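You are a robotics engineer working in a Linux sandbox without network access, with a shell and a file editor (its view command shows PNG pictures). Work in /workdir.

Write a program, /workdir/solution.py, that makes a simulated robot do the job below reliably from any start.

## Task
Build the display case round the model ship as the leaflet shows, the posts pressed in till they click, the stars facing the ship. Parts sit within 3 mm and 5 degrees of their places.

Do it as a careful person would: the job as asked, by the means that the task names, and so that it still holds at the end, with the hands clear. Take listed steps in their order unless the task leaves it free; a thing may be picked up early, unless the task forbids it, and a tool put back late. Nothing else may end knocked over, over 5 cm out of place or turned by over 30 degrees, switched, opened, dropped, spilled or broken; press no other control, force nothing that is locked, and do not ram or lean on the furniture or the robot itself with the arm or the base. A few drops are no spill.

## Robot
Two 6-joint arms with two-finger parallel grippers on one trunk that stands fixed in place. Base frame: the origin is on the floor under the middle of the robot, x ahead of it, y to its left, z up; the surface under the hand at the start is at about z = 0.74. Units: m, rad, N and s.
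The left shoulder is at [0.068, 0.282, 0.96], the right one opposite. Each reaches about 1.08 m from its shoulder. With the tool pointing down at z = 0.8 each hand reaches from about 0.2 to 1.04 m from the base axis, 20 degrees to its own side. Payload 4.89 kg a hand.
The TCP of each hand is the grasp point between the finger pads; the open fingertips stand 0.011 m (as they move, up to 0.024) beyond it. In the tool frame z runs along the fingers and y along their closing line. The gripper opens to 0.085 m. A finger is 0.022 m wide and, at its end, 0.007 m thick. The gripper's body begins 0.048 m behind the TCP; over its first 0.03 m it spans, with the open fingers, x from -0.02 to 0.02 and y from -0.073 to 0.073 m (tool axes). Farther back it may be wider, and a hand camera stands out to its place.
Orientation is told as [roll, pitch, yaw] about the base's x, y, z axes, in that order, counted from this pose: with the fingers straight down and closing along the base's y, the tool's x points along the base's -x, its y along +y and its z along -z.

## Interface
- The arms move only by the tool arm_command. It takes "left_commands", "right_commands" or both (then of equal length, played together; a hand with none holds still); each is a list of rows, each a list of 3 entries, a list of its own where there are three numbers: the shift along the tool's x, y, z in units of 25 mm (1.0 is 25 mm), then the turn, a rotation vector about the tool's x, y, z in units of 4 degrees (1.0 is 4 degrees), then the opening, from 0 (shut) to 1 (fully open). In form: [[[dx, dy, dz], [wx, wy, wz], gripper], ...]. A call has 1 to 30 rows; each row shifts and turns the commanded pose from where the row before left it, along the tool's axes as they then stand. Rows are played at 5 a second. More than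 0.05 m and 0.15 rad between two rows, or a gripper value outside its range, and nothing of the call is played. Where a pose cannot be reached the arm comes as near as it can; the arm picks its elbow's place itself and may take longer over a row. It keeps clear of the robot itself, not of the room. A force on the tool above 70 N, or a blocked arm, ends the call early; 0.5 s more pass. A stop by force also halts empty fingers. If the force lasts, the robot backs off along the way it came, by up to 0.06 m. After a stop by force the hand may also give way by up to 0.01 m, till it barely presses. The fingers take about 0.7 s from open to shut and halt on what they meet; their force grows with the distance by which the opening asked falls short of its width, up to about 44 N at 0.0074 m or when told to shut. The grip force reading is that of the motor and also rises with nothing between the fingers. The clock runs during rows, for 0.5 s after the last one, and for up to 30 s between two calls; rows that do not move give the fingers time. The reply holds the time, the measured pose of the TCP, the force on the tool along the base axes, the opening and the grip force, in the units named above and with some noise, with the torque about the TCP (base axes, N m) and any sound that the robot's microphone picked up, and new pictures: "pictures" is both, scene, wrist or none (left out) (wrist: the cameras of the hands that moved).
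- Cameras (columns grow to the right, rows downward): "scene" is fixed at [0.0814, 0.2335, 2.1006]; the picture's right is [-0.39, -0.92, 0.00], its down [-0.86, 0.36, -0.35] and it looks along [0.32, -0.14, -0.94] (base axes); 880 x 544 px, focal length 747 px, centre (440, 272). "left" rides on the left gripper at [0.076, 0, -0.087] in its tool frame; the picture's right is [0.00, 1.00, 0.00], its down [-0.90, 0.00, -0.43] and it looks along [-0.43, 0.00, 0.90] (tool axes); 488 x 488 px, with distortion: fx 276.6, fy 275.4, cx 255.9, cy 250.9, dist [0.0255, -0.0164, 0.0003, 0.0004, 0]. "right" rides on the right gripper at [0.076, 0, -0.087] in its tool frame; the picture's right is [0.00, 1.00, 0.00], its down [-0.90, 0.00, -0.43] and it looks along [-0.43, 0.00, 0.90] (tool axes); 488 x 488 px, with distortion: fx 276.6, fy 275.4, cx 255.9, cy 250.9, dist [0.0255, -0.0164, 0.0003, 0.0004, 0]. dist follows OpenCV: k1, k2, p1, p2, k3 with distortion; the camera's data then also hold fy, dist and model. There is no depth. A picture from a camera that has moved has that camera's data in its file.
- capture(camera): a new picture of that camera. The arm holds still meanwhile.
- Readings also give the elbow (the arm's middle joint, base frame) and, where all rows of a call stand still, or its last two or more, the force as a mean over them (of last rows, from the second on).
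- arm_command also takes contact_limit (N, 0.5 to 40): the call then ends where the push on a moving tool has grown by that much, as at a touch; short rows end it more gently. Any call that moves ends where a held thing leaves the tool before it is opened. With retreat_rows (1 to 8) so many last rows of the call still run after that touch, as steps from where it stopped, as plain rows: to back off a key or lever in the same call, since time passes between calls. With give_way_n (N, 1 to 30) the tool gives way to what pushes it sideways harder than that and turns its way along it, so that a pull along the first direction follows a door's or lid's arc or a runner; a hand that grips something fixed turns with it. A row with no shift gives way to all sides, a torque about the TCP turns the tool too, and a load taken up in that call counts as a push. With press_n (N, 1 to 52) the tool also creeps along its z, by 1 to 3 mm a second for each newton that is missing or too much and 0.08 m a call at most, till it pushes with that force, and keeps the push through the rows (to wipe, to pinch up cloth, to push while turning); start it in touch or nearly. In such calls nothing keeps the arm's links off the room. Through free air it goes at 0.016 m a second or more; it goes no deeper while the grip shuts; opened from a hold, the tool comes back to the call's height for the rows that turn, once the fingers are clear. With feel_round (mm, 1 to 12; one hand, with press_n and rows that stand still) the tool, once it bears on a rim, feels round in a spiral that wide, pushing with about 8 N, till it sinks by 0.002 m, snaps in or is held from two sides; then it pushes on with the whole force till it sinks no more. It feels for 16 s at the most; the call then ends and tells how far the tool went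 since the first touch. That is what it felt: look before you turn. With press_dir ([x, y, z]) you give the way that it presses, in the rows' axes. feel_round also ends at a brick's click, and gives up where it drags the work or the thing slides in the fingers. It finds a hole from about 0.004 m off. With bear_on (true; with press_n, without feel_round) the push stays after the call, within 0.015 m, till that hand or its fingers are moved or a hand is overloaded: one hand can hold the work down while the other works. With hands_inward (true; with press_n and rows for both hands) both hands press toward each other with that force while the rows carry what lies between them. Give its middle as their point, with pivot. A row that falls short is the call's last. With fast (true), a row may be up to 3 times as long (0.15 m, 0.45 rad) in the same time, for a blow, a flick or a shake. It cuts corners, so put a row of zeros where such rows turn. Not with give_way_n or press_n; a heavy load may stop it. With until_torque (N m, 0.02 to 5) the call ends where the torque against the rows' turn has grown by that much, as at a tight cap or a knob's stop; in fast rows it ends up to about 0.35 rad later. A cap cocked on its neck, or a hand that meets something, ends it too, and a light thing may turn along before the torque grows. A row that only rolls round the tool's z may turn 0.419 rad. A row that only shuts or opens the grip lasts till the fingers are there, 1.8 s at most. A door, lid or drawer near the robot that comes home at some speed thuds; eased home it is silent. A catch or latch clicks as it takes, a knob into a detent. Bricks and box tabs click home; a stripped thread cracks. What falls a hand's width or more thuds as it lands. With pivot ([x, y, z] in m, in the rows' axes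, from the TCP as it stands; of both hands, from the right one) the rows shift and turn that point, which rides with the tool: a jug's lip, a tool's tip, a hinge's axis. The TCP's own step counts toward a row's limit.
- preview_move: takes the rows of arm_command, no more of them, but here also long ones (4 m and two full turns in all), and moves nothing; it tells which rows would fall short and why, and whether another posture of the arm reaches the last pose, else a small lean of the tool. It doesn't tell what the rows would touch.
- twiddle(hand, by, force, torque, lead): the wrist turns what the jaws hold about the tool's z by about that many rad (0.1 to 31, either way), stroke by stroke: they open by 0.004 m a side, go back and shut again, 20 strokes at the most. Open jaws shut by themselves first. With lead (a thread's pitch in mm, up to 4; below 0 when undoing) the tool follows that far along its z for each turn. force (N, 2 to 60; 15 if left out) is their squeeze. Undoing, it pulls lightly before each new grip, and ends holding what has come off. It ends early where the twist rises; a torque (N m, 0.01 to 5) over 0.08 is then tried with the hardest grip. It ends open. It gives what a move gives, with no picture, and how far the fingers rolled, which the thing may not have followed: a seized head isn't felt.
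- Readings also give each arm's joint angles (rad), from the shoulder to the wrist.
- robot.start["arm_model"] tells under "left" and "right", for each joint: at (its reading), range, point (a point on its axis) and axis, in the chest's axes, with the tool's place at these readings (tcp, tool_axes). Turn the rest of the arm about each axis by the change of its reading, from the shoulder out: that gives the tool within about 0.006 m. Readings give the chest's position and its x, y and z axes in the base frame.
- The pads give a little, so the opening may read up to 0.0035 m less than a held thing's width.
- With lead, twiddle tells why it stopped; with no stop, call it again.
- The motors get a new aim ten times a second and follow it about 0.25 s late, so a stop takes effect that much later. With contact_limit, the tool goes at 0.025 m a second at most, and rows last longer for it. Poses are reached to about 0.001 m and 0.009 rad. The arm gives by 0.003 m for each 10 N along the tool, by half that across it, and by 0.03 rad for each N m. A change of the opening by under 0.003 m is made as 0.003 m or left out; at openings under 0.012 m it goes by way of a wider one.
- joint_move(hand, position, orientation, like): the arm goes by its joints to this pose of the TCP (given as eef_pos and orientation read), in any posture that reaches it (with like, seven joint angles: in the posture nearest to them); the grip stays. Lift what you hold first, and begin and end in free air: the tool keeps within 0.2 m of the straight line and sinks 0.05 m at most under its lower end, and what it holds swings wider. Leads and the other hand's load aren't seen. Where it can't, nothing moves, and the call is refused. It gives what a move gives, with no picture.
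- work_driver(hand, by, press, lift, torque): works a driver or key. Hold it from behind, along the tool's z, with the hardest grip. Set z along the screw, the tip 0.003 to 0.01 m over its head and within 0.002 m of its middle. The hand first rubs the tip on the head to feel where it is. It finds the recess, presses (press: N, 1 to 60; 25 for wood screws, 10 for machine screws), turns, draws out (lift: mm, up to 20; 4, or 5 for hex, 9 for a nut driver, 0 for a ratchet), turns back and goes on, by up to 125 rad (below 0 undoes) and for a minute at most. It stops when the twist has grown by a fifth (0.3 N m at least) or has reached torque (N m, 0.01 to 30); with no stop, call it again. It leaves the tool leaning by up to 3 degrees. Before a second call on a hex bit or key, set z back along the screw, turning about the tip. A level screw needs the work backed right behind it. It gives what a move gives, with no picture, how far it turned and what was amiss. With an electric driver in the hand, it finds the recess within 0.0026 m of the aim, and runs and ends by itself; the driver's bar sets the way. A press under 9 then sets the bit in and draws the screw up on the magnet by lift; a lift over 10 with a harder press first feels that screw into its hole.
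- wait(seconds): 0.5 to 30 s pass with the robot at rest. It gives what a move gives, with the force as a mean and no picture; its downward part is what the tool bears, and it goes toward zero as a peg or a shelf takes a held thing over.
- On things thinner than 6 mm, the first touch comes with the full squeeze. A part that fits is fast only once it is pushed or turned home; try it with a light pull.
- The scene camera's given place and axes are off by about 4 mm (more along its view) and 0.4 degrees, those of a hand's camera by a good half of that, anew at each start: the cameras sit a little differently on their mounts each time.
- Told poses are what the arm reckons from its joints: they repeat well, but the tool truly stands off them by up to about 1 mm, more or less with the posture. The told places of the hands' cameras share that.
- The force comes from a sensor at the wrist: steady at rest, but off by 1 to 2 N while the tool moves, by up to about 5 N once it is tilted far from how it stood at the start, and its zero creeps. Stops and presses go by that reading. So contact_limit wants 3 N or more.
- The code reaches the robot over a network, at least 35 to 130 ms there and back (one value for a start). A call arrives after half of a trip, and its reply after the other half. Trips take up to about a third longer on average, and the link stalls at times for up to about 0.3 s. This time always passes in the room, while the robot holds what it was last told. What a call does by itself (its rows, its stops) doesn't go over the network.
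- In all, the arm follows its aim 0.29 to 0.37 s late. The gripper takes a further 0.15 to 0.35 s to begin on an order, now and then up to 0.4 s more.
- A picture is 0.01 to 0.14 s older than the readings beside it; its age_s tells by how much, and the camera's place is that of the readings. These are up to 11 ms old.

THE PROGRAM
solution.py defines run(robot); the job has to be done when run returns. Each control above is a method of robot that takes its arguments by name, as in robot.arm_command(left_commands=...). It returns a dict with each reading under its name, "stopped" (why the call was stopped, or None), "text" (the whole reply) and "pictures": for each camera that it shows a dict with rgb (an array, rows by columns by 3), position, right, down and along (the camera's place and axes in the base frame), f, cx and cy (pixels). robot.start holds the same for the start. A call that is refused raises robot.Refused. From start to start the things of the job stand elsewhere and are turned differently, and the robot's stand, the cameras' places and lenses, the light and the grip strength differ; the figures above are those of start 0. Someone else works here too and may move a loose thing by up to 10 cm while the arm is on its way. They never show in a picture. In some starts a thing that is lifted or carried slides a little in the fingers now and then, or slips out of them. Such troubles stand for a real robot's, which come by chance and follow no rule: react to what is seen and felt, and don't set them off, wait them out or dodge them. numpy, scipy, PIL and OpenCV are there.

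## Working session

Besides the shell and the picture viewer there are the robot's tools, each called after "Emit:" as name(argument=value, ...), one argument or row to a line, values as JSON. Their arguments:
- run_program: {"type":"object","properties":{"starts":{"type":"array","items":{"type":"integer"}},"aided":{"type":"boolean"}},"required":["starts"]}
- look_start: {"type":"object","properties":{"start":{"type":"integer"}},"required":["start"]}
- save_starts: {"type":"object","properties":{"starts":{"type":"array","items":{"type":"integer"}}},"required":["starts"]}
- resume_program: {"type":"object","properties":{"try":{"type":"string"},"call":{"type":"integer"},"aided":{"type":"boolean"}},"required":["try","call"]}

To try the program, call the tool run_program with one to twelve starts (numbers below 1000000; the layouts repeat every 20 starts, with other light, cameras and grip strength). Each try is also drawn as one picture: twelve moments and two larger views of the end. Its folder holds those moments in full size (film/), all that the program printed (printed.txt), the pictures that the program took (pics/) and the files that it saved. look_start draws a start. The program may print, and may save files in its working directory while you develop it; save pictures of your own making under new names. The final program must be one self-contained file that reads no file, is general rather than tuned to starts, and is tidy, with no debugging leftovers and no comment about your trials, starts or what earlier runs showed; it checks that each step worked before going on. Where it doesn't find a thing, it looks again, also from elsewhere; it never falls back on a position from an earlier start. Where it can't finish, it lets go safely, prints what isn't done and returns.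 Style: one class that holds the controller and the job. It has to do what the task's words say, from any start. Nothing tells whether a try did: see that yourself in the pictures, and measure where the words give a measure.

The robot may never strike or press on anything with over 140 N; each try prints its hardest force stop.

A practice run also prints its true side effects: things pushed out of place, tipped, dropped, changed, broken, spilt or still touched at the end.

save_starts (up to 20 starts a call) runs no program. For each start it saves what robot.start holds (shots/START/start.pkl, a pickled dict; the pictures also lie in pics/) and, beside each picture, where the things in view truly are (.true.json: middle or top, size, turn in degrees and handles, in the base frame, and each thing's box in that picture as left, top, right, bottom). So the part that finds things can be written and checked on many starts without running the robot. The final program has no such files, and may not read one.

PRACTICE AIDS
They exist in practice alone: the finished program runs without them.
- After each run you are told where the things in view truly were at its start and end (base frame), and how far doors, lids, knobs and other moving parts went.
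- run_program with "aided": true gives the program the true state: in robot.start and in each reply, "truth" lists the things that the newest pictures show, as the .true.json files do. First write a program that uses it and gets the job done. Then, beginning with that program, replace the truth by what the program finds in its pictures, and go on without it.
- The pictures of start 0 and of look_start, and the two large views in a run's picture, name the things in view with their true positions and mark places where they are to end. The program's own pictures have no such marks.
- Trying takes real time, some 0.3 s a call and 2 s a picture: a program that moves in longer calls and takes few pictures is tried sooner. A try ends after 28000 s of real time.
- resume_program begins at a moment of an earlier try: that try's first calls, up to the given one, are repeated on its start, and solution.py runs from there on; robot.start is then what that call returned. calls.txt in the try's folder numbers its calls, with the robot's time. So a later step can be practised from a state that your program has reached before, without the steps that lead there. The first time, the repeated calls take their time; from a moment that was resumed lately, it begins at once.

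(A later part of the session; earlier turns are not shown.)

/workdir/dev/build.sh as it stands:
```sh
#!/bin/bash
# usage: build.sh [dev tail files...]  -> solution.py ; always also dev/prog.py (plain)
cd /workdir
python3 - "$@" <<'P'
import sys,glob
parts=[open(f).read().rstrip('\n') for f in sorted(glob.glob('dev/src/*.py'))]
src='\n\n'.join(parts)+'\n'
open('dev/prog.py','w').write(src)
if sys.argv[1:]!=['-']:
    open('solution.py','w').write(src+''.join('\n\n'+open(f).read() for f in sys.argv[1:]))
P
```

```bash
cd /workdir && cut -d' ' -f5- runs/037_start14/log.txt | cut -c1-120
```

```text
== 82 touch tip [-129.7 -0.5 1.6] R 129.7 F [-0.2, 0.5, 0.9] [([0.408, 0.099, 0.741], -90.0, 90)]
pushed tip [-91.8 0.2 1.2] R 91.8 F [0.1, 0.5, 0.3] [([0.431, 0.1, 0.741], -90.0, 90)]
wall tip [-89.8 0.0 1.3] R 89.9 F [-0.7, 0.0, 0.3] [([0.433, 0.099, 0.742], -90.0, 90)]
  arc 57.4 tip [-47.5 -0.3 77.6] R 91.0 F [-2.5, 1.9, 2.9] [([0.453, 0.099, 0.779], -90.0, 31)]
  arc 65.6 tip [-36.6 -0.4 82.8] R 90.6 F [-2.4, 0.8, 4.3] [([0.459, 0.099, 0.782], -90.0, 24)]
  arc 73.8 tip [-23.5 -0.0 86.3] R 89.5 F [-1.1, -0.6, 1.9] [([0.466, 0.099, 0.784], -90.0, 14)]
  arc 82.0 tip [-10.6 0.3 83.0] R 83.7 F [-0.4, 0.7, 0.1] [([0.472, 0.099, 0.785], -90.0, 5)]
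RELEASED tip [-10.0 0.4 113.5] R 113.9 F [0.1, 0.8, -0.4] [([0.428, 0.099, 0.741], -90.0, 90)]
== 84 touch tip [-109.5 -0.9 1.2] R 109.5 F [0.1, 0.2, 0.8] [([0.428, 0.099, 0.741], -90.0, 90)]
pushed tip [-92.4 -0.0 1.2] R 92.4 F [-0.5, 1.1, 1.3] [([0.43, 0.099, 0.741], -90.0, 90)]
wall tip [-89.4 0.6 1.4] R 89.4 F [-0.6, 0.3, 1.2] [([0.433, 0.1, 0.741], -90.0, 90)]
  arc 58.8 tip [-45.5 1.0 78.4] R 90.6 F [-2.8, 2.2, 4.5] [([0.454, 0.1, 0.78], -90.0, 30)]
  arc 67.2 tip [-33.4 1.0 84.5] R 90.8 F [-1.7, 1.9, 3.2] [([0.46, 0.1, 0.782], -90.0, 22)]
  arc 75.6 tip [-21.4 0.7 88.3] R 90.8 F [-1.1, 1.2, 3.8] [([0.466, 0.1, 0.784], -90.0, 14)]
  arc 84.0 tip [-8.0 0.5 90.3] R 90.6 F [0.0, 0.4, 0.8] [([0.473, 0.1, 0.785], -90.0, 4)]
RELEASED tip [-8.1 0.5 118.3] R 118.6 F [-0.1, 0.1, 0.0] [([0.427, 0.1, 0.741], -90.0, 90)]
== 85 touch tip [-110.4 -0.4 1.3] R 110.4 F [0.3, 0.3, 1.0] [([0.427, 0.1, 0.741], -90.0, 90)]
pushed tip [-91.9 0.1 1.4] R 92.0 F [-0.1, 0.5, 1.3] [([0.431, 0.1, 0.741], -90.0, 90)]
wall tip [-89.1 -0.0 1.2] R 89.1 F [-2.4, 0.8, 0.0] [([0.433, 0.1, 0.741], -90.0, 90)]
  arc 59.5 tip [-44.5 0.0 79.2] R 90.8 F [-2.0, -0.1, 3.3] [([0.455, 0.1, 0.78], -90.0, 30)]
  arc 68.0 tip [-31.4 0.1 85.2] R 90.8 F [-1.4, 0.3, 3.7] [([0.461, 0.1, 0.783], -90.0, 20)]
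  arc 76.5 tip [-19.2 0.1 88.7] R 90.7 F [-1.0, 1.3, 3.6] [([0.467, 0.1, 0.784], -90.0, 12)]
  arc 85.0 tip [-6.9 0.2 88.9] R 89.1 F [-0.1, 0.1, 0.4] [([0.475, 0.1, 0.785], -90.0, 3)]
RELEASED tip [-6.4 -0.3 118.3] R 118.5 F [0.4, 0.6, 0.0] [([0.428, 0.1, 0.741], -90.0, 90)]
== 86 touch tip [-109.5 -0.4 1.6] R 109.5 F [0.4, 0.0, 1.3] [([0.428, 0.1, 0.741], -90.0, 90)]
pushed tip [-92.7 -0.2 1.3] R 92.7 F [-1.7, 0.3, 3.1] [([0.43, 0.1, 0.741], -90.0, 90)]
wall tip [-90.5 -0.4 1.5] R 90.5 F [-0.4, 0.0, 0.5] [([0.433, 0.1, 0.741], -90.0, 90)]
  arc 60.2 tip [-31.2 -0.5 59.4] R 67.1 F [-0.6, 0.1, 0.3] [([0.433, 0.1, 0.741], -90.0, 90)]
  arc 68.8 tip [-21.3 -0.5 61.3] R 64.9 F [-0.6, 0.0, 0.2] [([0.433, 0.1, 0.741], -90.0, 90)]
  arc 77.4 tip [-11.6 0.4 61.1] R 62.2 F [-0.5, 0.2, 0.8] [([0.433, 0.1, 0.741], -90.0, 90)]
  arc 86.0 tip [-1.5 -0.6 60.2] R 60.2 F [-0.3, 0.2, 0.3] [([0.433, 0.1, 0.741], -90.0, 90)]
RELEASED tip [-1.1 -0.7 89.7] R 89.7 F [-0.1, 0.1, -0.1] [([0.433, 0.1, 0.741], -90.0, 90)]
== 87 touch tip [-104.9 -0.2 1.5] R 104.9 F [0.2, 0.6, 1.5] [([0.433, 0.1, 0.741], -90.0, 90)]
pushed tip [-91.3 0.2 1.1] R 91.3 F [-1.3, 0.6, 2.4] [([0.433, 0.1, 0.741], -90.0, 90)]
wall tip [-89.6 -0.0 1.2] R 89.6 F [-1.5, 0.7, 3.0] [([0.433, 0.1, 0.741], -90.0, 90)]
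  arc 60.9 tip [-43.1 -0.3 79.5] R 90.5 F [-2.6, -0.4, 4.1] [([0.456, 0.1, 0.78], -90.0, 28)]
  arc 69.6 tip [-29.6 -0.4 84.3] R 89.4 F [-0.8, 0.3, 2.2] [([0.463, 0.1, 0.783], -90.0, 18)]
  arc 78.3 tip [-16.6 0.5 85.5] R 87.1 F [-0.4, 0.6, 0.4] [([0.47, 0.1, 0.785], -90.0, 9)]
  arc 87.0 tip [-2.3 -0.5 82.7] R 82.8 F [-0.5, 0.2, 0.3] [([0.477, 0.1, 0.785], -90.0, 0)]
RELEASED tip [-2.0 -0.5 112.5] R 112.6 F [-0.1, 0.7, 0.3] [([0.477, 0.1, 0.785], -90.0, 0)]
knocked tip [-72.2 0.0 112.8] R 134.0 F [-0.1, -0.1, -0.3] [([0.427, 0.1, 0.741], -90.0, 90)]
== 88 touch tip [-110.2 0.4 1.3] R 110.2 F [0.1, 0.2, 1.2] [([0.427, 0.1, 0.741], -90.0, 90)]
pushed tip [-92.1 -0.5 1.3] R 92.1 F [-0.5, 0.4, 1.4] [([0.431, 0.099, 0.741], -90.0, 90)]
wall tip [-90.0 -0.7 1.3] R 90.0 F [-0.5, 0.7, 0.6] [([0.433, 0.099, 0.741], -90.0, 90)]
  arc 61.6 tip [-30.1 -0.6 61.0] R 68.0 F [-0.2, -0.1, 0.4] [([0.433, 0.1, 0.741], -90.0, 90)]
  arc 70.4 tip [-18.1 -1.1 62.0] R 64.6 F [-0.1, 0.1, 0.3] [([0.433, 0.1, 0.741], -90.0, 90)]
  arc 79.2 tip [-9.1 -0.4 60.7] R 61.4 F [-0.1, 0.5, 0.8] [([0.433, 0.1, 0.741], -90.0, 90)]
  arc 88.0 tip [0.8 -0.7 59.3] R 59.3 F [-0.1, -0.2, 0.7] [([0.433, 0.1, 0.741], -90.0, 90)]
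RELEASED tip [0.6 -0.9 88.8] R 88.8 F [0.1, 0.2, 0.1] [([0.433, 0.1, 0.741], -90.0, 90)]
== 89 touch tip [-103.7 -0.3 1.2] R 103.7 F [0.6, 0.0, 1.6] [([0.433, 0.1, 0.741], -90.0, 90)]
pushed tip [-91.5 0.4 1.3] R 91.5 F [0.1, -0.5, 1.9] [([0.433, 0.1, 0.741], -90.0, 90)]
wall tip [-90.2 0.1 1.2] R 90.2 F [-1.7, 0.4, 4.0] [([0.433, 0.1, 0.741], -90.0, 90)]
  arc 62.3 tip [-30.1 -0.8 61.6] R 68.6 F [-0.1, 0.0, -0.1] [([0.433, 0.1, 0.741], -90.0, 90)]
  arc 71.2 tip [-17.9 0.4 62.2] R 64.7 F [0.0, -0.2, 0.5] [([0.433, 0.1, 0.741], -90.0, 90)]
  arc 80.1 tip [-7.8 0.3 61.2] R 61.7 F [-0.1, 0.7, 0.8] [([0.433, 0.1, 0.741], -90.0, 90)]
  arc 89.0 tip [1.2 -0.3 59.7] R 59.7 F [-0.3, 0.4, 0.7] [([0.433, 0.1, 0.741], -90.0, 90)]
RELEASED tip [2.0 -0.1 89.5] R 89.6 F [0.5, 0.1, 0.1] [([0.433, 0.1, 0.741], -90.0, 90)]
== 90 touch tip [-104.3 0.2 1.2] R 104.3 F [0.1, 0.4, 1.6] [([0.433, 0.1, 0.741], -90.0, 90)]
pushed tip [-91.9 -0.1 1.3] R 91.9 F [-1.7, 0.7, 3.7] [([0.433, 0.1, 0.741], -90.0, 90)]
wall tip [-89.7 0.1 1.3] R 89.7 F [-2.0, 0.5, 4.1] [([0.433, 0.1, 0.741], -90.0, 90)]
  arc 63.0 tip [-40.5 0.2 81.2] R 90.8 F [-1.8, 2.0, 3.8] [([0.457, 0.1, 0.781], -90.0, 27)]
  arc 72.0 tip [-26.1 0.2 85.4] R 89.3 F [-0.8, 0.8, 2.2] [([0.465, 0.1, 0.784], -90.0, 16)]
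  arc 81.0 tip [-12.5 -0.3 85.8] R 86.7 F [0.0, 0.1, 0.5] [([0.472, 0.1, 0.785], -90.0, 7)]
  arc 90.0 tip [1.5 -0.5 83.0] R 83.0 F [-0.1, 0.1, 0.7] [([0.485, 0.1, 0.784], -90.0, 13)]
RELEASED tip [1.7 -0.5 112.6] R 112.6 F [0.4, 0.2, 0.2] [([0.504, 0.099, 0.75], -91.0, 90)]
```

```bash
cd /workdir && ls && ls dev dev/src dev/src_v6 && cat build.sh && wc -l dev/src/*.py && ls runs | tail -20
```

```text
dev
pics
runs
shots
solution.py
start0
dev:
base.py
build.sh
e1.py
e2.py
e3.py
e4.py
e5.py
ed.py
f1.py
f13.txt
f14.txt
f2.py
f3.py
f4.py
found_013.pkl
found_014.pkl
g1.py
geo.py
m0.txt
m1.txt
mock.py
models.py
o13.txt
o14.txt
off.py
pl.py
prog.py
refine.py
show.py
showdrops.py
solution_v6_tested.py
src
src_v1
src_v2
src_v3
src_v4
src_v5
src_v6
t1.py
t10.py
t11.py
t12.py
t13.py
t14.py
t15.py
t2.py
t3.py
t4.py
t5.py
t6.py
t7.py
t8.py
t9.py
tools.py
vis.py
w_collect.py
w_drop.py
w_early.py
w_flat.py
w_log.py
w_planA.py
w_planB.py
w_planC.py
w_r1.py
w_resume.py
w_run.py
w_s.py
w_x1.py
w_x2.py

dev/src:
10_head.py
20_see.py
30_move.py
40_find.py
50_job.py

dev/src_v6:
10_head.py
20_see.py
30_move.py
40_find.py
50_job.pycat: build.sh: No such file or directory
```

```bash
cd /workdir && diff -ru dev/src_v6 dev/src; cat dev/w_x1.py dev/w_s.py dev/w_x2.py dev/w_early.py dev/w_log.py
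```

```text
diff -ru dev/src_v6/10_head.py dev/src/10_head.py
--- dev/src_v6/10_head.py	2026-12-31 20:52:51.889543440 +0000
+++ dev/src/10_head.py	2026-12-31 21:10:14.645951966 +0000
@@ -210,6 +210,7 @@
 RACKS = [pose(x * MM, 225 * MM) for x in (-75, -25, 25, 75)]
 HOLDERS = [pose(-100 * MM, y * MM, 16 * MM) for y in (-165, -225, -285, -345)]
 RAILS = pose(50 * MM, -250 * MM, 10 * MM)
+BOARD_EDGE = -0.15
 FORECOURT = pose(-0.21, 0.02, -0.009, 90 * DEG)  # the table in front of the board
 ROUND_THE_RACKS = [[], [(-0.2, 0.39, 0)], [(0, 0.45, 0), (-0.2, 0.39, 0)]]  # low ways to the forecourt
 
diff -ru dev/src_v6/30_move.py dev/src/30_move.py
--- dev/src_v6/30_move.py	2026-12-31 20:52:51.889406160 +0000
+++ dev/src/30_move.py	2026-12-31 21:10:14.647679526 +0000
@@ -35,12 +35,14 @@
             raise RuntimeError(stopped)
         return bool(stopped)
 
+    def rows_through(self, poses):
+        steps = [twist_of(inv(a) @ b) for a, b in zip(poses, poses[1:])]
+        return [[(s[:3] / 0.025).tolist(), (s[3:] / (4 * DEG)).tolist(), self.rest(1)[0][2]] for s in steps]
+
     def move(self, *corners, stride=0.035, touch=None):
         """Goes through tool poses in straight legs; with touch (N) it stops at a contact and tells so."""
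         poses = [self.aim[self.hand]] + line([self.aim[self.hand], *corners], stride, 0.12)
-        steps = [twist_of(inv(a) @ b) for a, b in zip(poses, poses[1:])]
-        rows = [[(s[:3] / 0.025).tolist(), (s[3:] / (4 * DEG)).tolist(), self.rest(1)[0][2]] for s in steps]
-        rows += self.rest(0 if touch else 1)
+        rows = self.rows_through(poses) + self.rest(0 if touch else 1)
         for k in range(0, len(rows), 30):
             if self.command(rows[k:k + 30], **({'contact_limit': touch} if touch else {})):
                 return True
@@ -79,6 +81,14 @@
         push = max(self.reading[self.hand + '_wrist_force'][2], 0)
         self.aim[self.hand] = at_height(self.tool() if options else aim, self.tool()[2, 3] - GIVE * push)
 
+    def rub(self, goal, force, direction):
+        """Goes a short way across a direction, toward a tool pose, and keeps up a push in that direction."""
+        start = self.tool()
+        goal = shifted(goal, *direction * (direction @ (start - goal)[:3, 3]))
+        self.command(self.rows_through([start, *line([start, goal], 0.005, 0.05)]), press_n=force,
+                     press_dir=(direction @ start[:3, :3]).tolist())
+        self.aim[self.hand] = self.tool()
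+
     def chain(self, hand, angles):
         """The joints' points and axes and the tool's pose at some joint angles."""
         arm, T, home = self.robot.start['arm_model'][hand], np.eye(4), np.eye(4)
@@ -91,8 +101,9 @@
             points[k], axes[k], T = apply(T, points[k]), T[:3, :3] @ axes[k], T @ turn
         return points, axes, T @ home
 
-    def obstacles(self):
-        return self.things() + [(shape, self.at['board']) for shape in (TABLE_TOP, LEAFLET) if 'board' in self.at]
+    def obstacles(self, *leave_out):
+        fixtures = [(shape, self.at['board']) for shape in (TABLE_TOP, LEAFLET) if 'board' in self.at]
+        return self.things(*leave_out) + fixtures
 
     def in_reach(self, hand, corners, check_way=False):
         """Whether the arm can take up tool poses in turn: well within its joints' ranges, with its wrist bent,
@@ -123,11 +134,11 @@
                         return False
         return True
 
-    def is_clear(self, tools, width, margin, load=()):
+    def is_clear(self, tools, width, margin, load=(), leave_out=None):
         """Whether the hand at this opening, with a load [(model, pose in the tool)], keeps off all things."""
         moving = [(gripper_model(round(width / MM), True), HERE), *load]
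         return not any(collide((shape, tool @ within), thing, margin)
-                       for tool in tools for shape, within in moving for thing in self.obstacles())
+                       for tool in tools for shape, within in moving for thing in self.obstacles(leave_out))
 
     def travel(self, goal, detours=((),)):
         """Goes to a height that is clear of all things (with a load, the lowest), across, and on to the goal.
diff -ru dev/src_v6/40_find.py dev/src/40_find.py
--- dev/src_v6/40_find.py	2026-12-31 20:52:51.892816699 +0000
+++ dev/src/40_find.py	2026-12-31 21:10:14.650191456 +0000
@@ -48,14 +48,15 @@
         ship, score = self.scan(views, SHIP_SPOTS, self.ground(GRID))
         return ship if score > 0.6 else None
 
-    def orient_stars(self, T, views):
-        """Turns the starry panel so that its planet is where the views show it, or else is hidden from them."""
+    def orient_panel(self, name, views, former):
+        """Of a panel's like poses takes the one turned least from a former pose; but the starry panel's planet
+        has to be where the views show it, or else be hidden from them."""
         def merit(T):
             planet = apply(T, PLANET)
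-            facing = [view for view in views if apply(inv(T), self.camera(view)[:3, 3])[0] < -0.04
-                      and self.in_sight(view, planet, self.screens('starry panel')).all()]
-            return np.sign(self.tint(facing, 'warm', planet)[0] - 0.3) if facing else 0
-        return max((T @ turn for turn in PANEL_TURNS), key=merit)
+            facing = [view for view in views if name == 'starry panel' and apply(inv(T), self.camera(view)[:3, 3])[0] < -0.04
+                      and self.in_sight(view, planet, self.screens(name)).all()]
+            return np.sign(self.tint(facing, 'warm', planet)[0] - 0.3) if facing else 0, np.trace(inv(former) @ T)
+        self.at[name] = max(self.at[name] @ PANEL_TURNS, key=merit)
 
     # ----- Finding a fallen part by its straight edges -----
 
@@ -142,7 +143,7 @@
 
     def find_fallen(self, name, views):
         """Lays a part's box along new edges and shakes the best poses into place; then fits the part to those,
-        to its place and to its stand."""
+        to its place, to its last pose and to its stand."""
         views, part = views[-len(STATIONS):], PARTS[name]
         half = np.array(part['body']) * MM
         middle = pose(z=half[2])
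@@ -160,7 +161,7 @@
                 noise = self.random.normal(0, shake * MM, (100 * len(poses), 6))
                 noise[:, 3:] /= np.sqrt(half @ half - half ** 2)
                 poses = np.r_[poses, poses.repeat(100, 0) @ step(noise)]
-        guesses = [*poses @ inv(middle), self.place_of(name)]
+        guesses = [*poses @ inv(middle), self.place_of(name), self.lost[name]]
         guesses += [self.fit_thing(name, self.stand_of(name) @ pose(y=y), views, np.multiply(part['loose'], 4))[0]
                     for y in (-0.016, 0, 0.016)]
         fits = [self.refit(name, guess, views, 3) for guess in guesses]
@@ -263,7 +264,7 @@
         self.stand = dict(zip(['ship', *POSTS, 'cover'], [FORECOURT, *HOLDERS, RAILS]))
         self.sort_panels(views)
         self.at.update({name: self.stand_of(name) for name in PARTS if name != 'ship'})
-        self.at['starry panel'] = self.orient_stars(self.at['starry panel'], views)
+        self.orient_panel('starry panel', views, self.stand_of('starry panel'))
         self.at['ship'] = self.search('ship', self.find_ship, overview)
 
     def set_plinth(self, plinth):
@@ -324,8 +325,7 @@
             self.find_base_again(views)
         else:
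             self.at.pop(name, None)
-            T = self.search(name, functools.partial(self.find_and_confirm, name), views)
+            self.at[name] = self.search(name, functools.partial(self.find_and_confirm, name), views)
             if name in PANELS:
-                T = max((T @ turn for turn in PANEL_TURNS), key=lambda U: np.trace(inv(last) @ U))
-            self.at[name] = self.orient_stars(T, self.sightings[name]) if name == 'starry panel' else T
+                self.orient_panel(name, self.sightings[name], last)
         del self.lost[name]
diff -ru dev/src_v6/50_job.py dev/src/50_job.py
--- dev/src_v6/50_job.py	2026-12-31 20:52:51.889797798 +0000
+++ dev/src/50_job.py	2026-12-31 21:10:14.653090936 +0000
@@ -49,21 +49,65 @@
                 return HANDS[side], tools[turn, hold]
         return None, None
 
+    def draw(self, name, places, opening):
+        """Sets the fingertips on a lying part and draws it through level poses that begin just over it;
+        tells whether there was room for that."""
+        tools = [place @ pose(z=fingertips(opening)) @ DOWN for place in places]
+        way, grasp = line(tools, 0.015, 0.15), inv(tools[0]) @ shifted(self.at[name], z=0.003)
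+        if not (self.is_clear(tools[:1], opening, 0) and self.is_clear(way, opening, 0, [(SHAPES[name], grasp)], name)
+                and self.in_reach(self.hand, tools, check_way=True)):
+            return False
+        self.set_opening(opening)
+        self.travel(tools[0])
+        for tool in way:
+            if self.reading[self.hand + '_wrist_force'][2] < 2:
+                self.rise(-0.04, stride=0.003, touch=3)
+                self.press(4, rows=2)
+            self.rub(tool, 4, DOWN[:3, 2])
+        self.at[name] = tools[-1] @ grasp
+        self.rise(0.04, stride=0.01)
+        return True
+
     def draw_aside(self, name):
-        """Sets the shut fingertips on a lying post and draws it away from what it lies against."""
+        """Draws a lying post away from what it lies against."""
         middle = self.at[name] @ pose(z=0.045)
-        across = np.arctan2(middle[1, 2], middle[0, 2]) % np.pi - np.pi / 2
-        over = pose(*middle[:3, 3], across) @ pose(z=0.012 + fingertips(0)) @ DOWN
-        for side in (1, -1):
-            tool, way = over @ pose(0.005 * side), 0.03 * side * over[:3, 0]
-            drawn = POST, shifted(self.at[name], *way / 2 + [0, 0, 0.003])
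-            if self.is_clear([tool], 0, 0) and not any(collide(drawn, thing, 0) for thing in self.things(name)):
-                self.set_opening(0.0)
-                self.travel(shifted(tool, z=0.02))
-                self.rise(-0.03, stride=0.003, touch=3)
-                self.press(4, rows=2)
-                self.move(shifted(self.aim[self.hand], *way), stride=0.003, touch=8)
-                self.rise(0.04, stride=0.01)
+        over = pose(*middle[:3, 3], np.arctan2(middle[1, 2], middle[0, 2]) % np.pi - np.pi / 2) @ pose(z=0.014)
+        any(self.draw(name, [over @ pose(0.005 * side), over @ pose(0.035 * side)], 0.0) for side in (1, -1))
+
+    def stand_up(self, name, x, y):
+        """With one finger pushes a flat panel against the board's edge and swings it upright about that."""
+        def tool(angle, radius=0.09):
+            tip = foot @ pose(pitch=angle * DEG) @ pose(-radius, 0, 1.2 * MM)
+            return tip @ pose(pitch=(-angle - 7 + angle / 13) * DEG) @ pose(0.02, 0, fingertips(0.04), -90 * DEG) @ DOWN
+        foot = self.at['board'] @ pose(BOARD_EDGE, y, -0.009)
+        self.set_opening(0.04)
+        self.travel(shifted(tool(0, BOARD_EDGE - x + 0.06), z=0.02))
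+        self.rise(-0.03, stride=0.002, touch=3)
+        self.move(at_height(tool(0, 0.085), self.aim[self.hand][2, 3]), stride=0.003, touch=5)
+        miss = (self.tool() - tool(0))[:3, 3]
+        if norm(miss) < 0.004:
+            foot = shifted(foot, *miss)
+            for angle in np.arange(0, 89, 8):
+                self.rub(tool(angle), 5, (foot @ pose(pitch=max(angle - 4, 0) * DEG))[:3, 0])
+            self.at[name] = foot @ pose(-1.5 * MM, yaw=np.pi * (self.at[name][2, 0] < 0))
+        self.rise(0.03, stride=0.004)
+
+    def retrieve(self, name):
+        """Draws a lying panel to the table in front of the board, its top edge to the robot, or stands it up there."""
+        middle = inv(self.at['board']) @ self.at[name] @ pose(z=0.045)
+        x, y, z = middle[:3, 3]
+        skew = min((np.arctan2(-T[1, 2], -T[0, 2]) for T in middle @ PARTS[name]['turns']), key=abs)
+        if x < BOARD_EDGE - 0.044 and -0.2 < y < 0.32 and abs(skew) < 10 * DEG:
+            self.stand_up(name, x, y)
+            return
+        for side, turn, (opening, spot) in itertools.product(
+                sorted(np.arange(-0.2, 0.21, 0.02), key=abs), (np.clip(skew, -np.pi / 2, np.pi / 2), 0),
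+                ((0.07, 0), (0.02, -0.03), (0.02, 0.03))):
+            lane = BOARD_EDGE - 0.11
+            end = np.clip(y + side + np.copysign(0.17 * turn, 0.1 - y - side), -0.15, 0.28)
+            places = [pose(*place, z + 0.02, yaw) @ pose(y=spot) for *place, yaw in
+                      ((x, y, turn), (x, y + side, turn), (lane, y + side, turn), (lane, end, 0))]
+            if self.draw(name, self.at['board'] @ places, opening):
                 return
 
     def approach(self, name, back):
@@ -72,6 +116,8 @@
         if hand is None:
             if name in POSTS:
                 self.draw_aside(name)
+            elif name in PANELS:
+                self.retrieve(name)
             self.lose(name, 'lay where no hand could take it')
         self.use(hand)
         self.set_opening(PARTS[name]['opening'])
@@ -215,8 +261,8 @@
         for checked in [name] + ['ship'] * (name not in ('ship', 'cover')):
             spread = (0.7, 0.4, 1, 0.1, 0.5, 0.3) if checked in PANELS else np.multiply(PARTS[checked]['loose'], 0.5)
             self.locate(checked, [view], spread)
-            if checked == 'starry panel':
-                self.at[checked] = self.orient_stars(self.at[checked], [view])
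+            if checked in PANELS:
+                self.orient_panel(checked, [view], self.at[checked])
             if not self.is_in(checked):
                 self.lose(checked, 'is not in its place')
             self.at[checked] = self.place_of(checked)
def run(robot):
    first = pickle.load(open('/workdir/shots/14/start.pkl', 'rb')); d = pickle.load(open(STATE, 'rb'))
    tap = Tap(robot); now = robot.start; tap.start = first
    c = Dev(tap); tap.owner = c; c.reading = now
    for k in ('mount', 'at', 'held', 'grasp', 'hand', 'lost', 'home', 'done', 'stand', 'level', 'opening', 'tries'): setattr(c, k, d[k])
    c.aim = {h: c.tool(h) for h in HANDS}
    name = min(PANELS, key=lambda n: c.stand[n][0, 3])
    y = apply(inv(c.at['board']), apply(c.at[name], [0, 0, 0.045]))[1]
    foot = c.at['board'] @ pose(-0.15, y, -0.009)
    W, TILT = 0.06, 4.5
    tip = pose(W / 2, 0, fingertips(W), -90 * DEG) @ DOWN
    def tool(angle, radius=0.09):
        return foot @ pose(pitch=angle * DEG) @ pose(-radius, 0, 0.0006) @ pose(pitch=(-TILT - angle) * DEG) @ tip
    def tell(tag):
        p = apply(inv(foot0) @ c.tool() @ inv(tip), STILL) / MM
        r = c.robot.capture(camera=c.hand)
        t = [(t['centre'], t['yaw'], t['tilt']) for t in r.get('truth', []) if t['name'] == tname(name) and abs(t['centre'][1] - 0.1) < 0.05]
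        c.say(tag, 'tip', F(p), 'R %.1f' % norm(p[[0, 2]]), 'F', c.reading[c.hand + '_wrist_force'], t)
        return t[0] if t else None
    foot0 = foot; x = 0.408
    for end in ENDS:
        foot = foot0
        c.set_opening(W)
        c.travel(shifted(tool(0, foot[0, 3] - x + 0.06), z=0.02))
        c.rise(-0.03, stride=0.002, touch=3); tell(f'== {end} touch')
        for T in line([c.tool(), tool(0, 0.092)], 0.02, 1): c.rub(T, 2, DOWN[:3, 2])
        tell('pushed')
        c.rub(c.tool(), 5, foot[:3, 0]); c.rub(c.tool(), 5, foot[:3, 0]); tell('wall')
        foot = shifted(foot, *(c.tool() - tool(0))[:3, 3])
        angles = np.linspace(0, end, 11)
        for a, b in zip(angles, angles[1:]):
            c.rub(tool(b), 5, (foot @ pose(pitch=(a + b) / 2 * DEG))[:3, 0])
            if b > 55: tell(f'  arc {b:.1f}')
        c.rise(0.03, stride=0.004); t = tell('RELEASED')
        if t[2] < 10:
            c.move(shifted(c.aim[c.hand], x=-0.025), shifted(c.aim[c.hand], x=-0.025, z=-0.036), shifted(c.aim[c.hand], x=-0.07, z=-0.036), shifted(c.aim[c.hand], x=-0.07), stride=0.006); t = tell('knocked')
        x = t[0][0]
        if x > 0.45: break
STATE = '/workdir/runs/031_start14/v027.pkl'
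ENDS = (82, 84, 85, 86, 87, 88, 89, 90)
def run(robot):
    first = pickle.load(open('/workdir/shots/14/start.pkl', 'rb')); d = pickle.load(open(STATE, 'rb'))
    tap = Tap(robot); now = robot.start; tap.start = first
    c = Early(tap); tap.owner = c; c.reading = now
    for k in ('mount', 'at', 'held', 'grasp', 'hand', 'lost', 'home', 'done', 'stand', 'level', 'opening', 'tries'): setattr(c, k, d[k])
    c.aim = {h: c.tool(h) for h in HANDS}
    name = min(PANELS, key=lambda n: c.stand[n][0, 3])
    def act():
        for n in list(c.lost): c.find_again(n)
        c.fetch(name); c.set_down()
    c.persist(act)
ATTEMPTS = 4
import zlib
class Early(Dev):
    """lets chosen panels fall while they rise out of the rack"""
    plan = {}; left = None; quick = False
    def fetch(s, name):
        s.left = None; super().fetch(name); s.left = s.plan.pop(name, None)
    def travel(s, goal, *a):
        if s.held and s.left is not None:
            h, dx, tilt = s.left; s.left = None; name = s.held
            s.move(shifted(s.aim[s.hand], z=h)); s.move(shifted(s.aim[s.hand], x=dx) @ pose(roll=tilt))
            T = s.held_pose(); s.held = None; s.at[name] = T; s.opening[s.hand] = 0.03
            poses = [s.aim[s.hand]] + line([s.aim[s.hand], shifted(s.aim[s.hand], z=0.06)], 0.02, 0.1)
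            s.command(s.rest(2) + s.rows_through(poses) + s.rest(1)); s.aim[s.hand] = poses[-1]
            s.say('DROP', name, F([h / MM, dx / MM, tilt / DEG])); s.lose(name, 'was dropped (forced)')
        return super().travel(goal, *a)
    def draw(s, name, places, opening):
        ok = super().draw(name, places, opening)
        if ok: s.say('DRAWN', name, opening, [F(np.r_[apply(inv(s.at['board']), p[:3, 3]) / MM, np.arctan2(p[1, 0], p[0, 0]) / DEG]) for p in places])
        return ok
    def rub(s, *a):
        super().rub(*a); s.say('   rub', F(apply(inv(s.at['board']), s.tool()[:3, 3]) / MM), s.reading[s.hand + '_wrist_force'])
    def stand_up(s, name, x, y):
        s.say('STAND UP', name, F([x / MM, y / MM])); s.verbose = True
        try: super().stand_up(name, x, y)
        finally: s.verbose = False
    verbose = False
    def move(s, *a, **k):
        r = super().move(*a, **k)
        if s.verbose: s.say('   tip', k, r, F(apply(inv(s.at['board'] @ pose(BOARD_EDGE, 0, -0.009)) @ s.tool() @ inv(pose(0.02, 0, fingertips(0.04), -90 * DEG) @ DOWN), STILL) / MM), s.reading[s.hand + '_wrist_force'], F(s.width() / MM), s.att(), (s.reading['stopped'] or '')[:400])
        return r
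def run(robot):
    tap = Tap(robot); c = Early(tap); tap.owner = c
    rng = np.random.default_rng(zlib.crc32(robot.start['pictures']['scene']['rgb'].tobytes()))
    c.plan = {n: (rng.uniform(0.01, 0.04), rng.choice((1, -1)) * rng.uniform(0.002, 0.007), rng.normal(0, 2) * DEG) for n in PANELS[rng.integers(0, 3):]}
    c.build()
ATTEMPTS = 8
import pickle, time, traceback
TN = {'ship': 'model ship', 'post': 'corner post', 'cover': 'clear cover'}
def kind(name): return name.split()[-1]
def tname(name): return TN.get(kind(name)) or {'starry panel': name, 'front panel': 'long clear panel'}.get(name, 'short clear panel')
def F(a): return '[' + ' '.join(f'{x:.1f}' for x in np.ravel(a)) + ']'
def TW(T): return F(twist_of(T) / MM_DEG)
class Tap:
    def __init__(s, robot): s.robot = robot; s.owner = None; s.calls = 0
    def __getattr__(s, k):
        f = getattr(s.robot, k)
        if k in ('start', 'Refused'): return f
        def g(**kw):
            r = f(**kw); s.calls += 1
            if s.owner: s.owner.note(r)
            return r
        return g
class Dev(CaseBuilder):
    rel = None; tobj = None; LOG = None
    def __init__(s, robot):
        s.n = 0; s.truth = {}
        super().__init__(robot); s.note(robot.start)
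    def note(s, r):
        for t in r.get('truth', []): t['seen'] = s.n
        new = r.get('truth', [])
        for n in {t['name'] for t in new}:
            L = s.truth.setdefault(n, []); mx = {'corner post': 4, 'short clear panel': 2}.get(n, 1); N = [t for t in new if t['name'] == n]
            for t in N:
                if len(L) < mx and all(norm(np.subtract(o['centre'], t['centre'])) > 0.02 for o in L): L.append(dict(t))
            free, used = set(range(len(L))), set()
            for d, i, j in sorted((norm(np.subtract(o['centre'], t['centre'])), i, j) for i, o in enumerate(L) for j, t in enumerate(N)):
                if i in free and j not in used: free.remove(i); used.add(j); L[i].update(N[j])
    def view_of(s, camera, picture):
        v = super().view_of(camera, picture); s.n += 1; v['n'] = s.n
        d = {k: x for k, x in v.items() if k not in ('rgb', 'screens', 'green', 'red', 'blue', 'warm')}
        d.update(rgb=picture['rgb'], mount=dict(s.mount), at=dict(s.at), held=s.held, grasp=s.grasp, hand=s.hand, width=s.width(camera) if camera in HANDS else 0,
                 truth=[dict(t) for L in s.truth.values() for t in L], t=s.reading['t'], lost=dict(s.lost), home=set(s.home), done=set(s.done), stand=dict(s.stand), level=dict(s.level),
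                 calls=s.robot.calls, aim=dict(s.aim), opening=dict(s.opening), reading={k: x for k, x in s.reading.items() if k not in ('pictures', 'truth', 'text', 'arm_model')}, tries=s.tries)
        pickle.dump(d, open(f'v{s.n:03d}.pkl', 'wb')); return v
    def say(s, *a):
        if s.LOG is None: s.LOG = open('log.txt', 'w')
        print(f"{s.reading['t']:6.1f} c{s.robot.calls} v{s.n}", *a, file=s.LOG, flush=True)
    def centre(s, name, T):
        sh = SHAPES[name]; return apply(shifted(T, z=-s.level[s.hand]), (sh['low'] + sh['high']) / 2)
    def true_of(s, name, T):
        L = s.truth.get(tname(name)); c = s.centre(name, T)
        return min(L, key=lambda t: norm(c - t['centre'])) if L else None
    def err(s, name, T):
        t = s.true_of(name, T)
        if not t: return ''
        per = {'ship': 360, 'post': 90}.get(kind(name), 180); y = np.arctan2(T[1, 0], T[0, 0]) / DEG - t['yaw'] - (180 if name == 'ship' else 90)
        return f"err {F((s.centre(name, T) - t['centre']) / MM)} yaw {(y + per / 2) % per - per / 2:.1f} tilt {np.arccos(np.clip(T[2, 2], -1, 1)) / DEG:.1f}/{t['tilt']}"
    def q(s, name, T, views): return 'q %.2f' % s.support([(SHAPES[name], HERE)], T, views, s.screens(name))
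    def att(s): return f'{s.hand} lean {F(lean(s.tool())[:2] / DEG)} yaw {heading(s.tool()) / DEG:.0f}'
    def fit(s, group, guess, views, spread, *a, **k):
        T, q = super().fit(group, guess, views, spread, *a, **k); s.lastq = q; return T, q
    def command(s, rows, **o):
        try: return super().command(rows, **o)
        finally:
            r = s.reading
            if r.get('heard') or (r['stopped'] and 'as was asked' not in r['stopped']): s.say('  heard', r.get('heard'), r['stopped'], 'tcp', F(s.tool()[:3, 3] / MM))
            if s.held and s.truth:
                if s.tobj is None: s.tobj = s.true_of(s.held, s.held_pose()); s.rel = None
                t = s.tobj; rel = apply(inv(shifted(s.tool(), z=-s.level[s.hand])), t['centre']) / MM
                if t['seen'] == s.n:
                    if s.rel is not None and np.abs(rel - s.rel).max() > 2.2: s.say('  **SLIDE', s.held, F(rel - s.rel), 'z', F(s.tool()[2, 3] / MM), o); s.rel = rel
                    if s.rel is None: s.rel = rel
            else: s.tobj = None
    def calibrate(s, hand):
        M = s.mount[hand]; v = super().calibrate(hand); s.say('calibrated', hand, 'q %.2f' % s.lastq, 'level', F(s.level[hand] / MM), 'plinth', F((s.at['plinth'][:3, 3] - [0, 0, s.level[hand]]) / MM), 'mount', TW(inv(M) @ s.mount[hand])); return v
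    def survey(s):
        super().survey(); s.say('panels', [(round(s.stand[n][0, 3] / MM), TW(inv(s.stand_of(n)) @ s.at[n])) for n in PANELS])
    def locate(s, name, views, *a):
        G = s.at[name]
        try: super().locate(name, views, *a)
        finally:
            T = s.at.get(name, G); s.say('locate', name, s.q(name, T, views[-1:]), 'moved', TW(inv(G) @ T), s.err(name, T))
    def fetch(s, name):
        s.say('== fetch', name); super().fetch(name); s.say('fetched', name, 'w', F(s.width() / MM), 'F', s.reading[s.hand + '_gripper_force'], s.att(), 'hold', F(inv(s.grasp)[:3, 3] / MM), s.err(name, s.held_pose()))
    def follow_plinth(s, view, pivot):
        G = s.at['plinth']
        try: super().follow_plinth(view, pivot)
        finally: s.say('plinth q %.2f' % s.lastq, 'moved', TW(inv(pivot) @ s.at['plinth'] @ inv(G) @ pivot))
    def hover_over(s, T):
        G = s.grasp; view = super().hover_over(T)
        s.say('in hand', s.q(s.held, s.held_pose(), [view]), s.att(), 'slid', TW(inv(G) @ s.grasp), s.err(s.held, s.held_pose())); return view
    def lower_into(s, T, feel):
        ok = super().lower_into(T, feel); s.say("lowered", feel, TW(inv(T) @ s.held_pose()), 'F', s.reading[s.hand + '_wrist_force']); return ok
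    def find_again(s, name):
        if name in PARTS and s.truth: s.say('LOST', name, [(t['centre'], t['yaw'], t['tilt']) for t in s.truth[tname(name)]])
        super().find_again(name)
        if name in PARTS: s.say('FOUND', name, s.q(name, s.at[name], s.sightings[name]), len(s.sightings[name]), 'views, on board', TW(inv(s.at['board']) @ s.at[name]), s.err(name, s.at[name]))
    def press(s, force, *a, **k):
        super().press(force, *a, **k); s.say('press', force, k or '', F(s.tool()[:3, 3] / MM), s.reading[s.hand + '_wrist_force'], s.clicked)
    def let_go(s, T):
        s.say('let go', TW(inv(T) @ s.held_pose())); super().let_go(T)
    def persist(s, action):
        def act():
            try: action()
            except (RuntimeError, s.robot.Refused) as e: s.say('!!', e); raise
        return super().persist(act)
```

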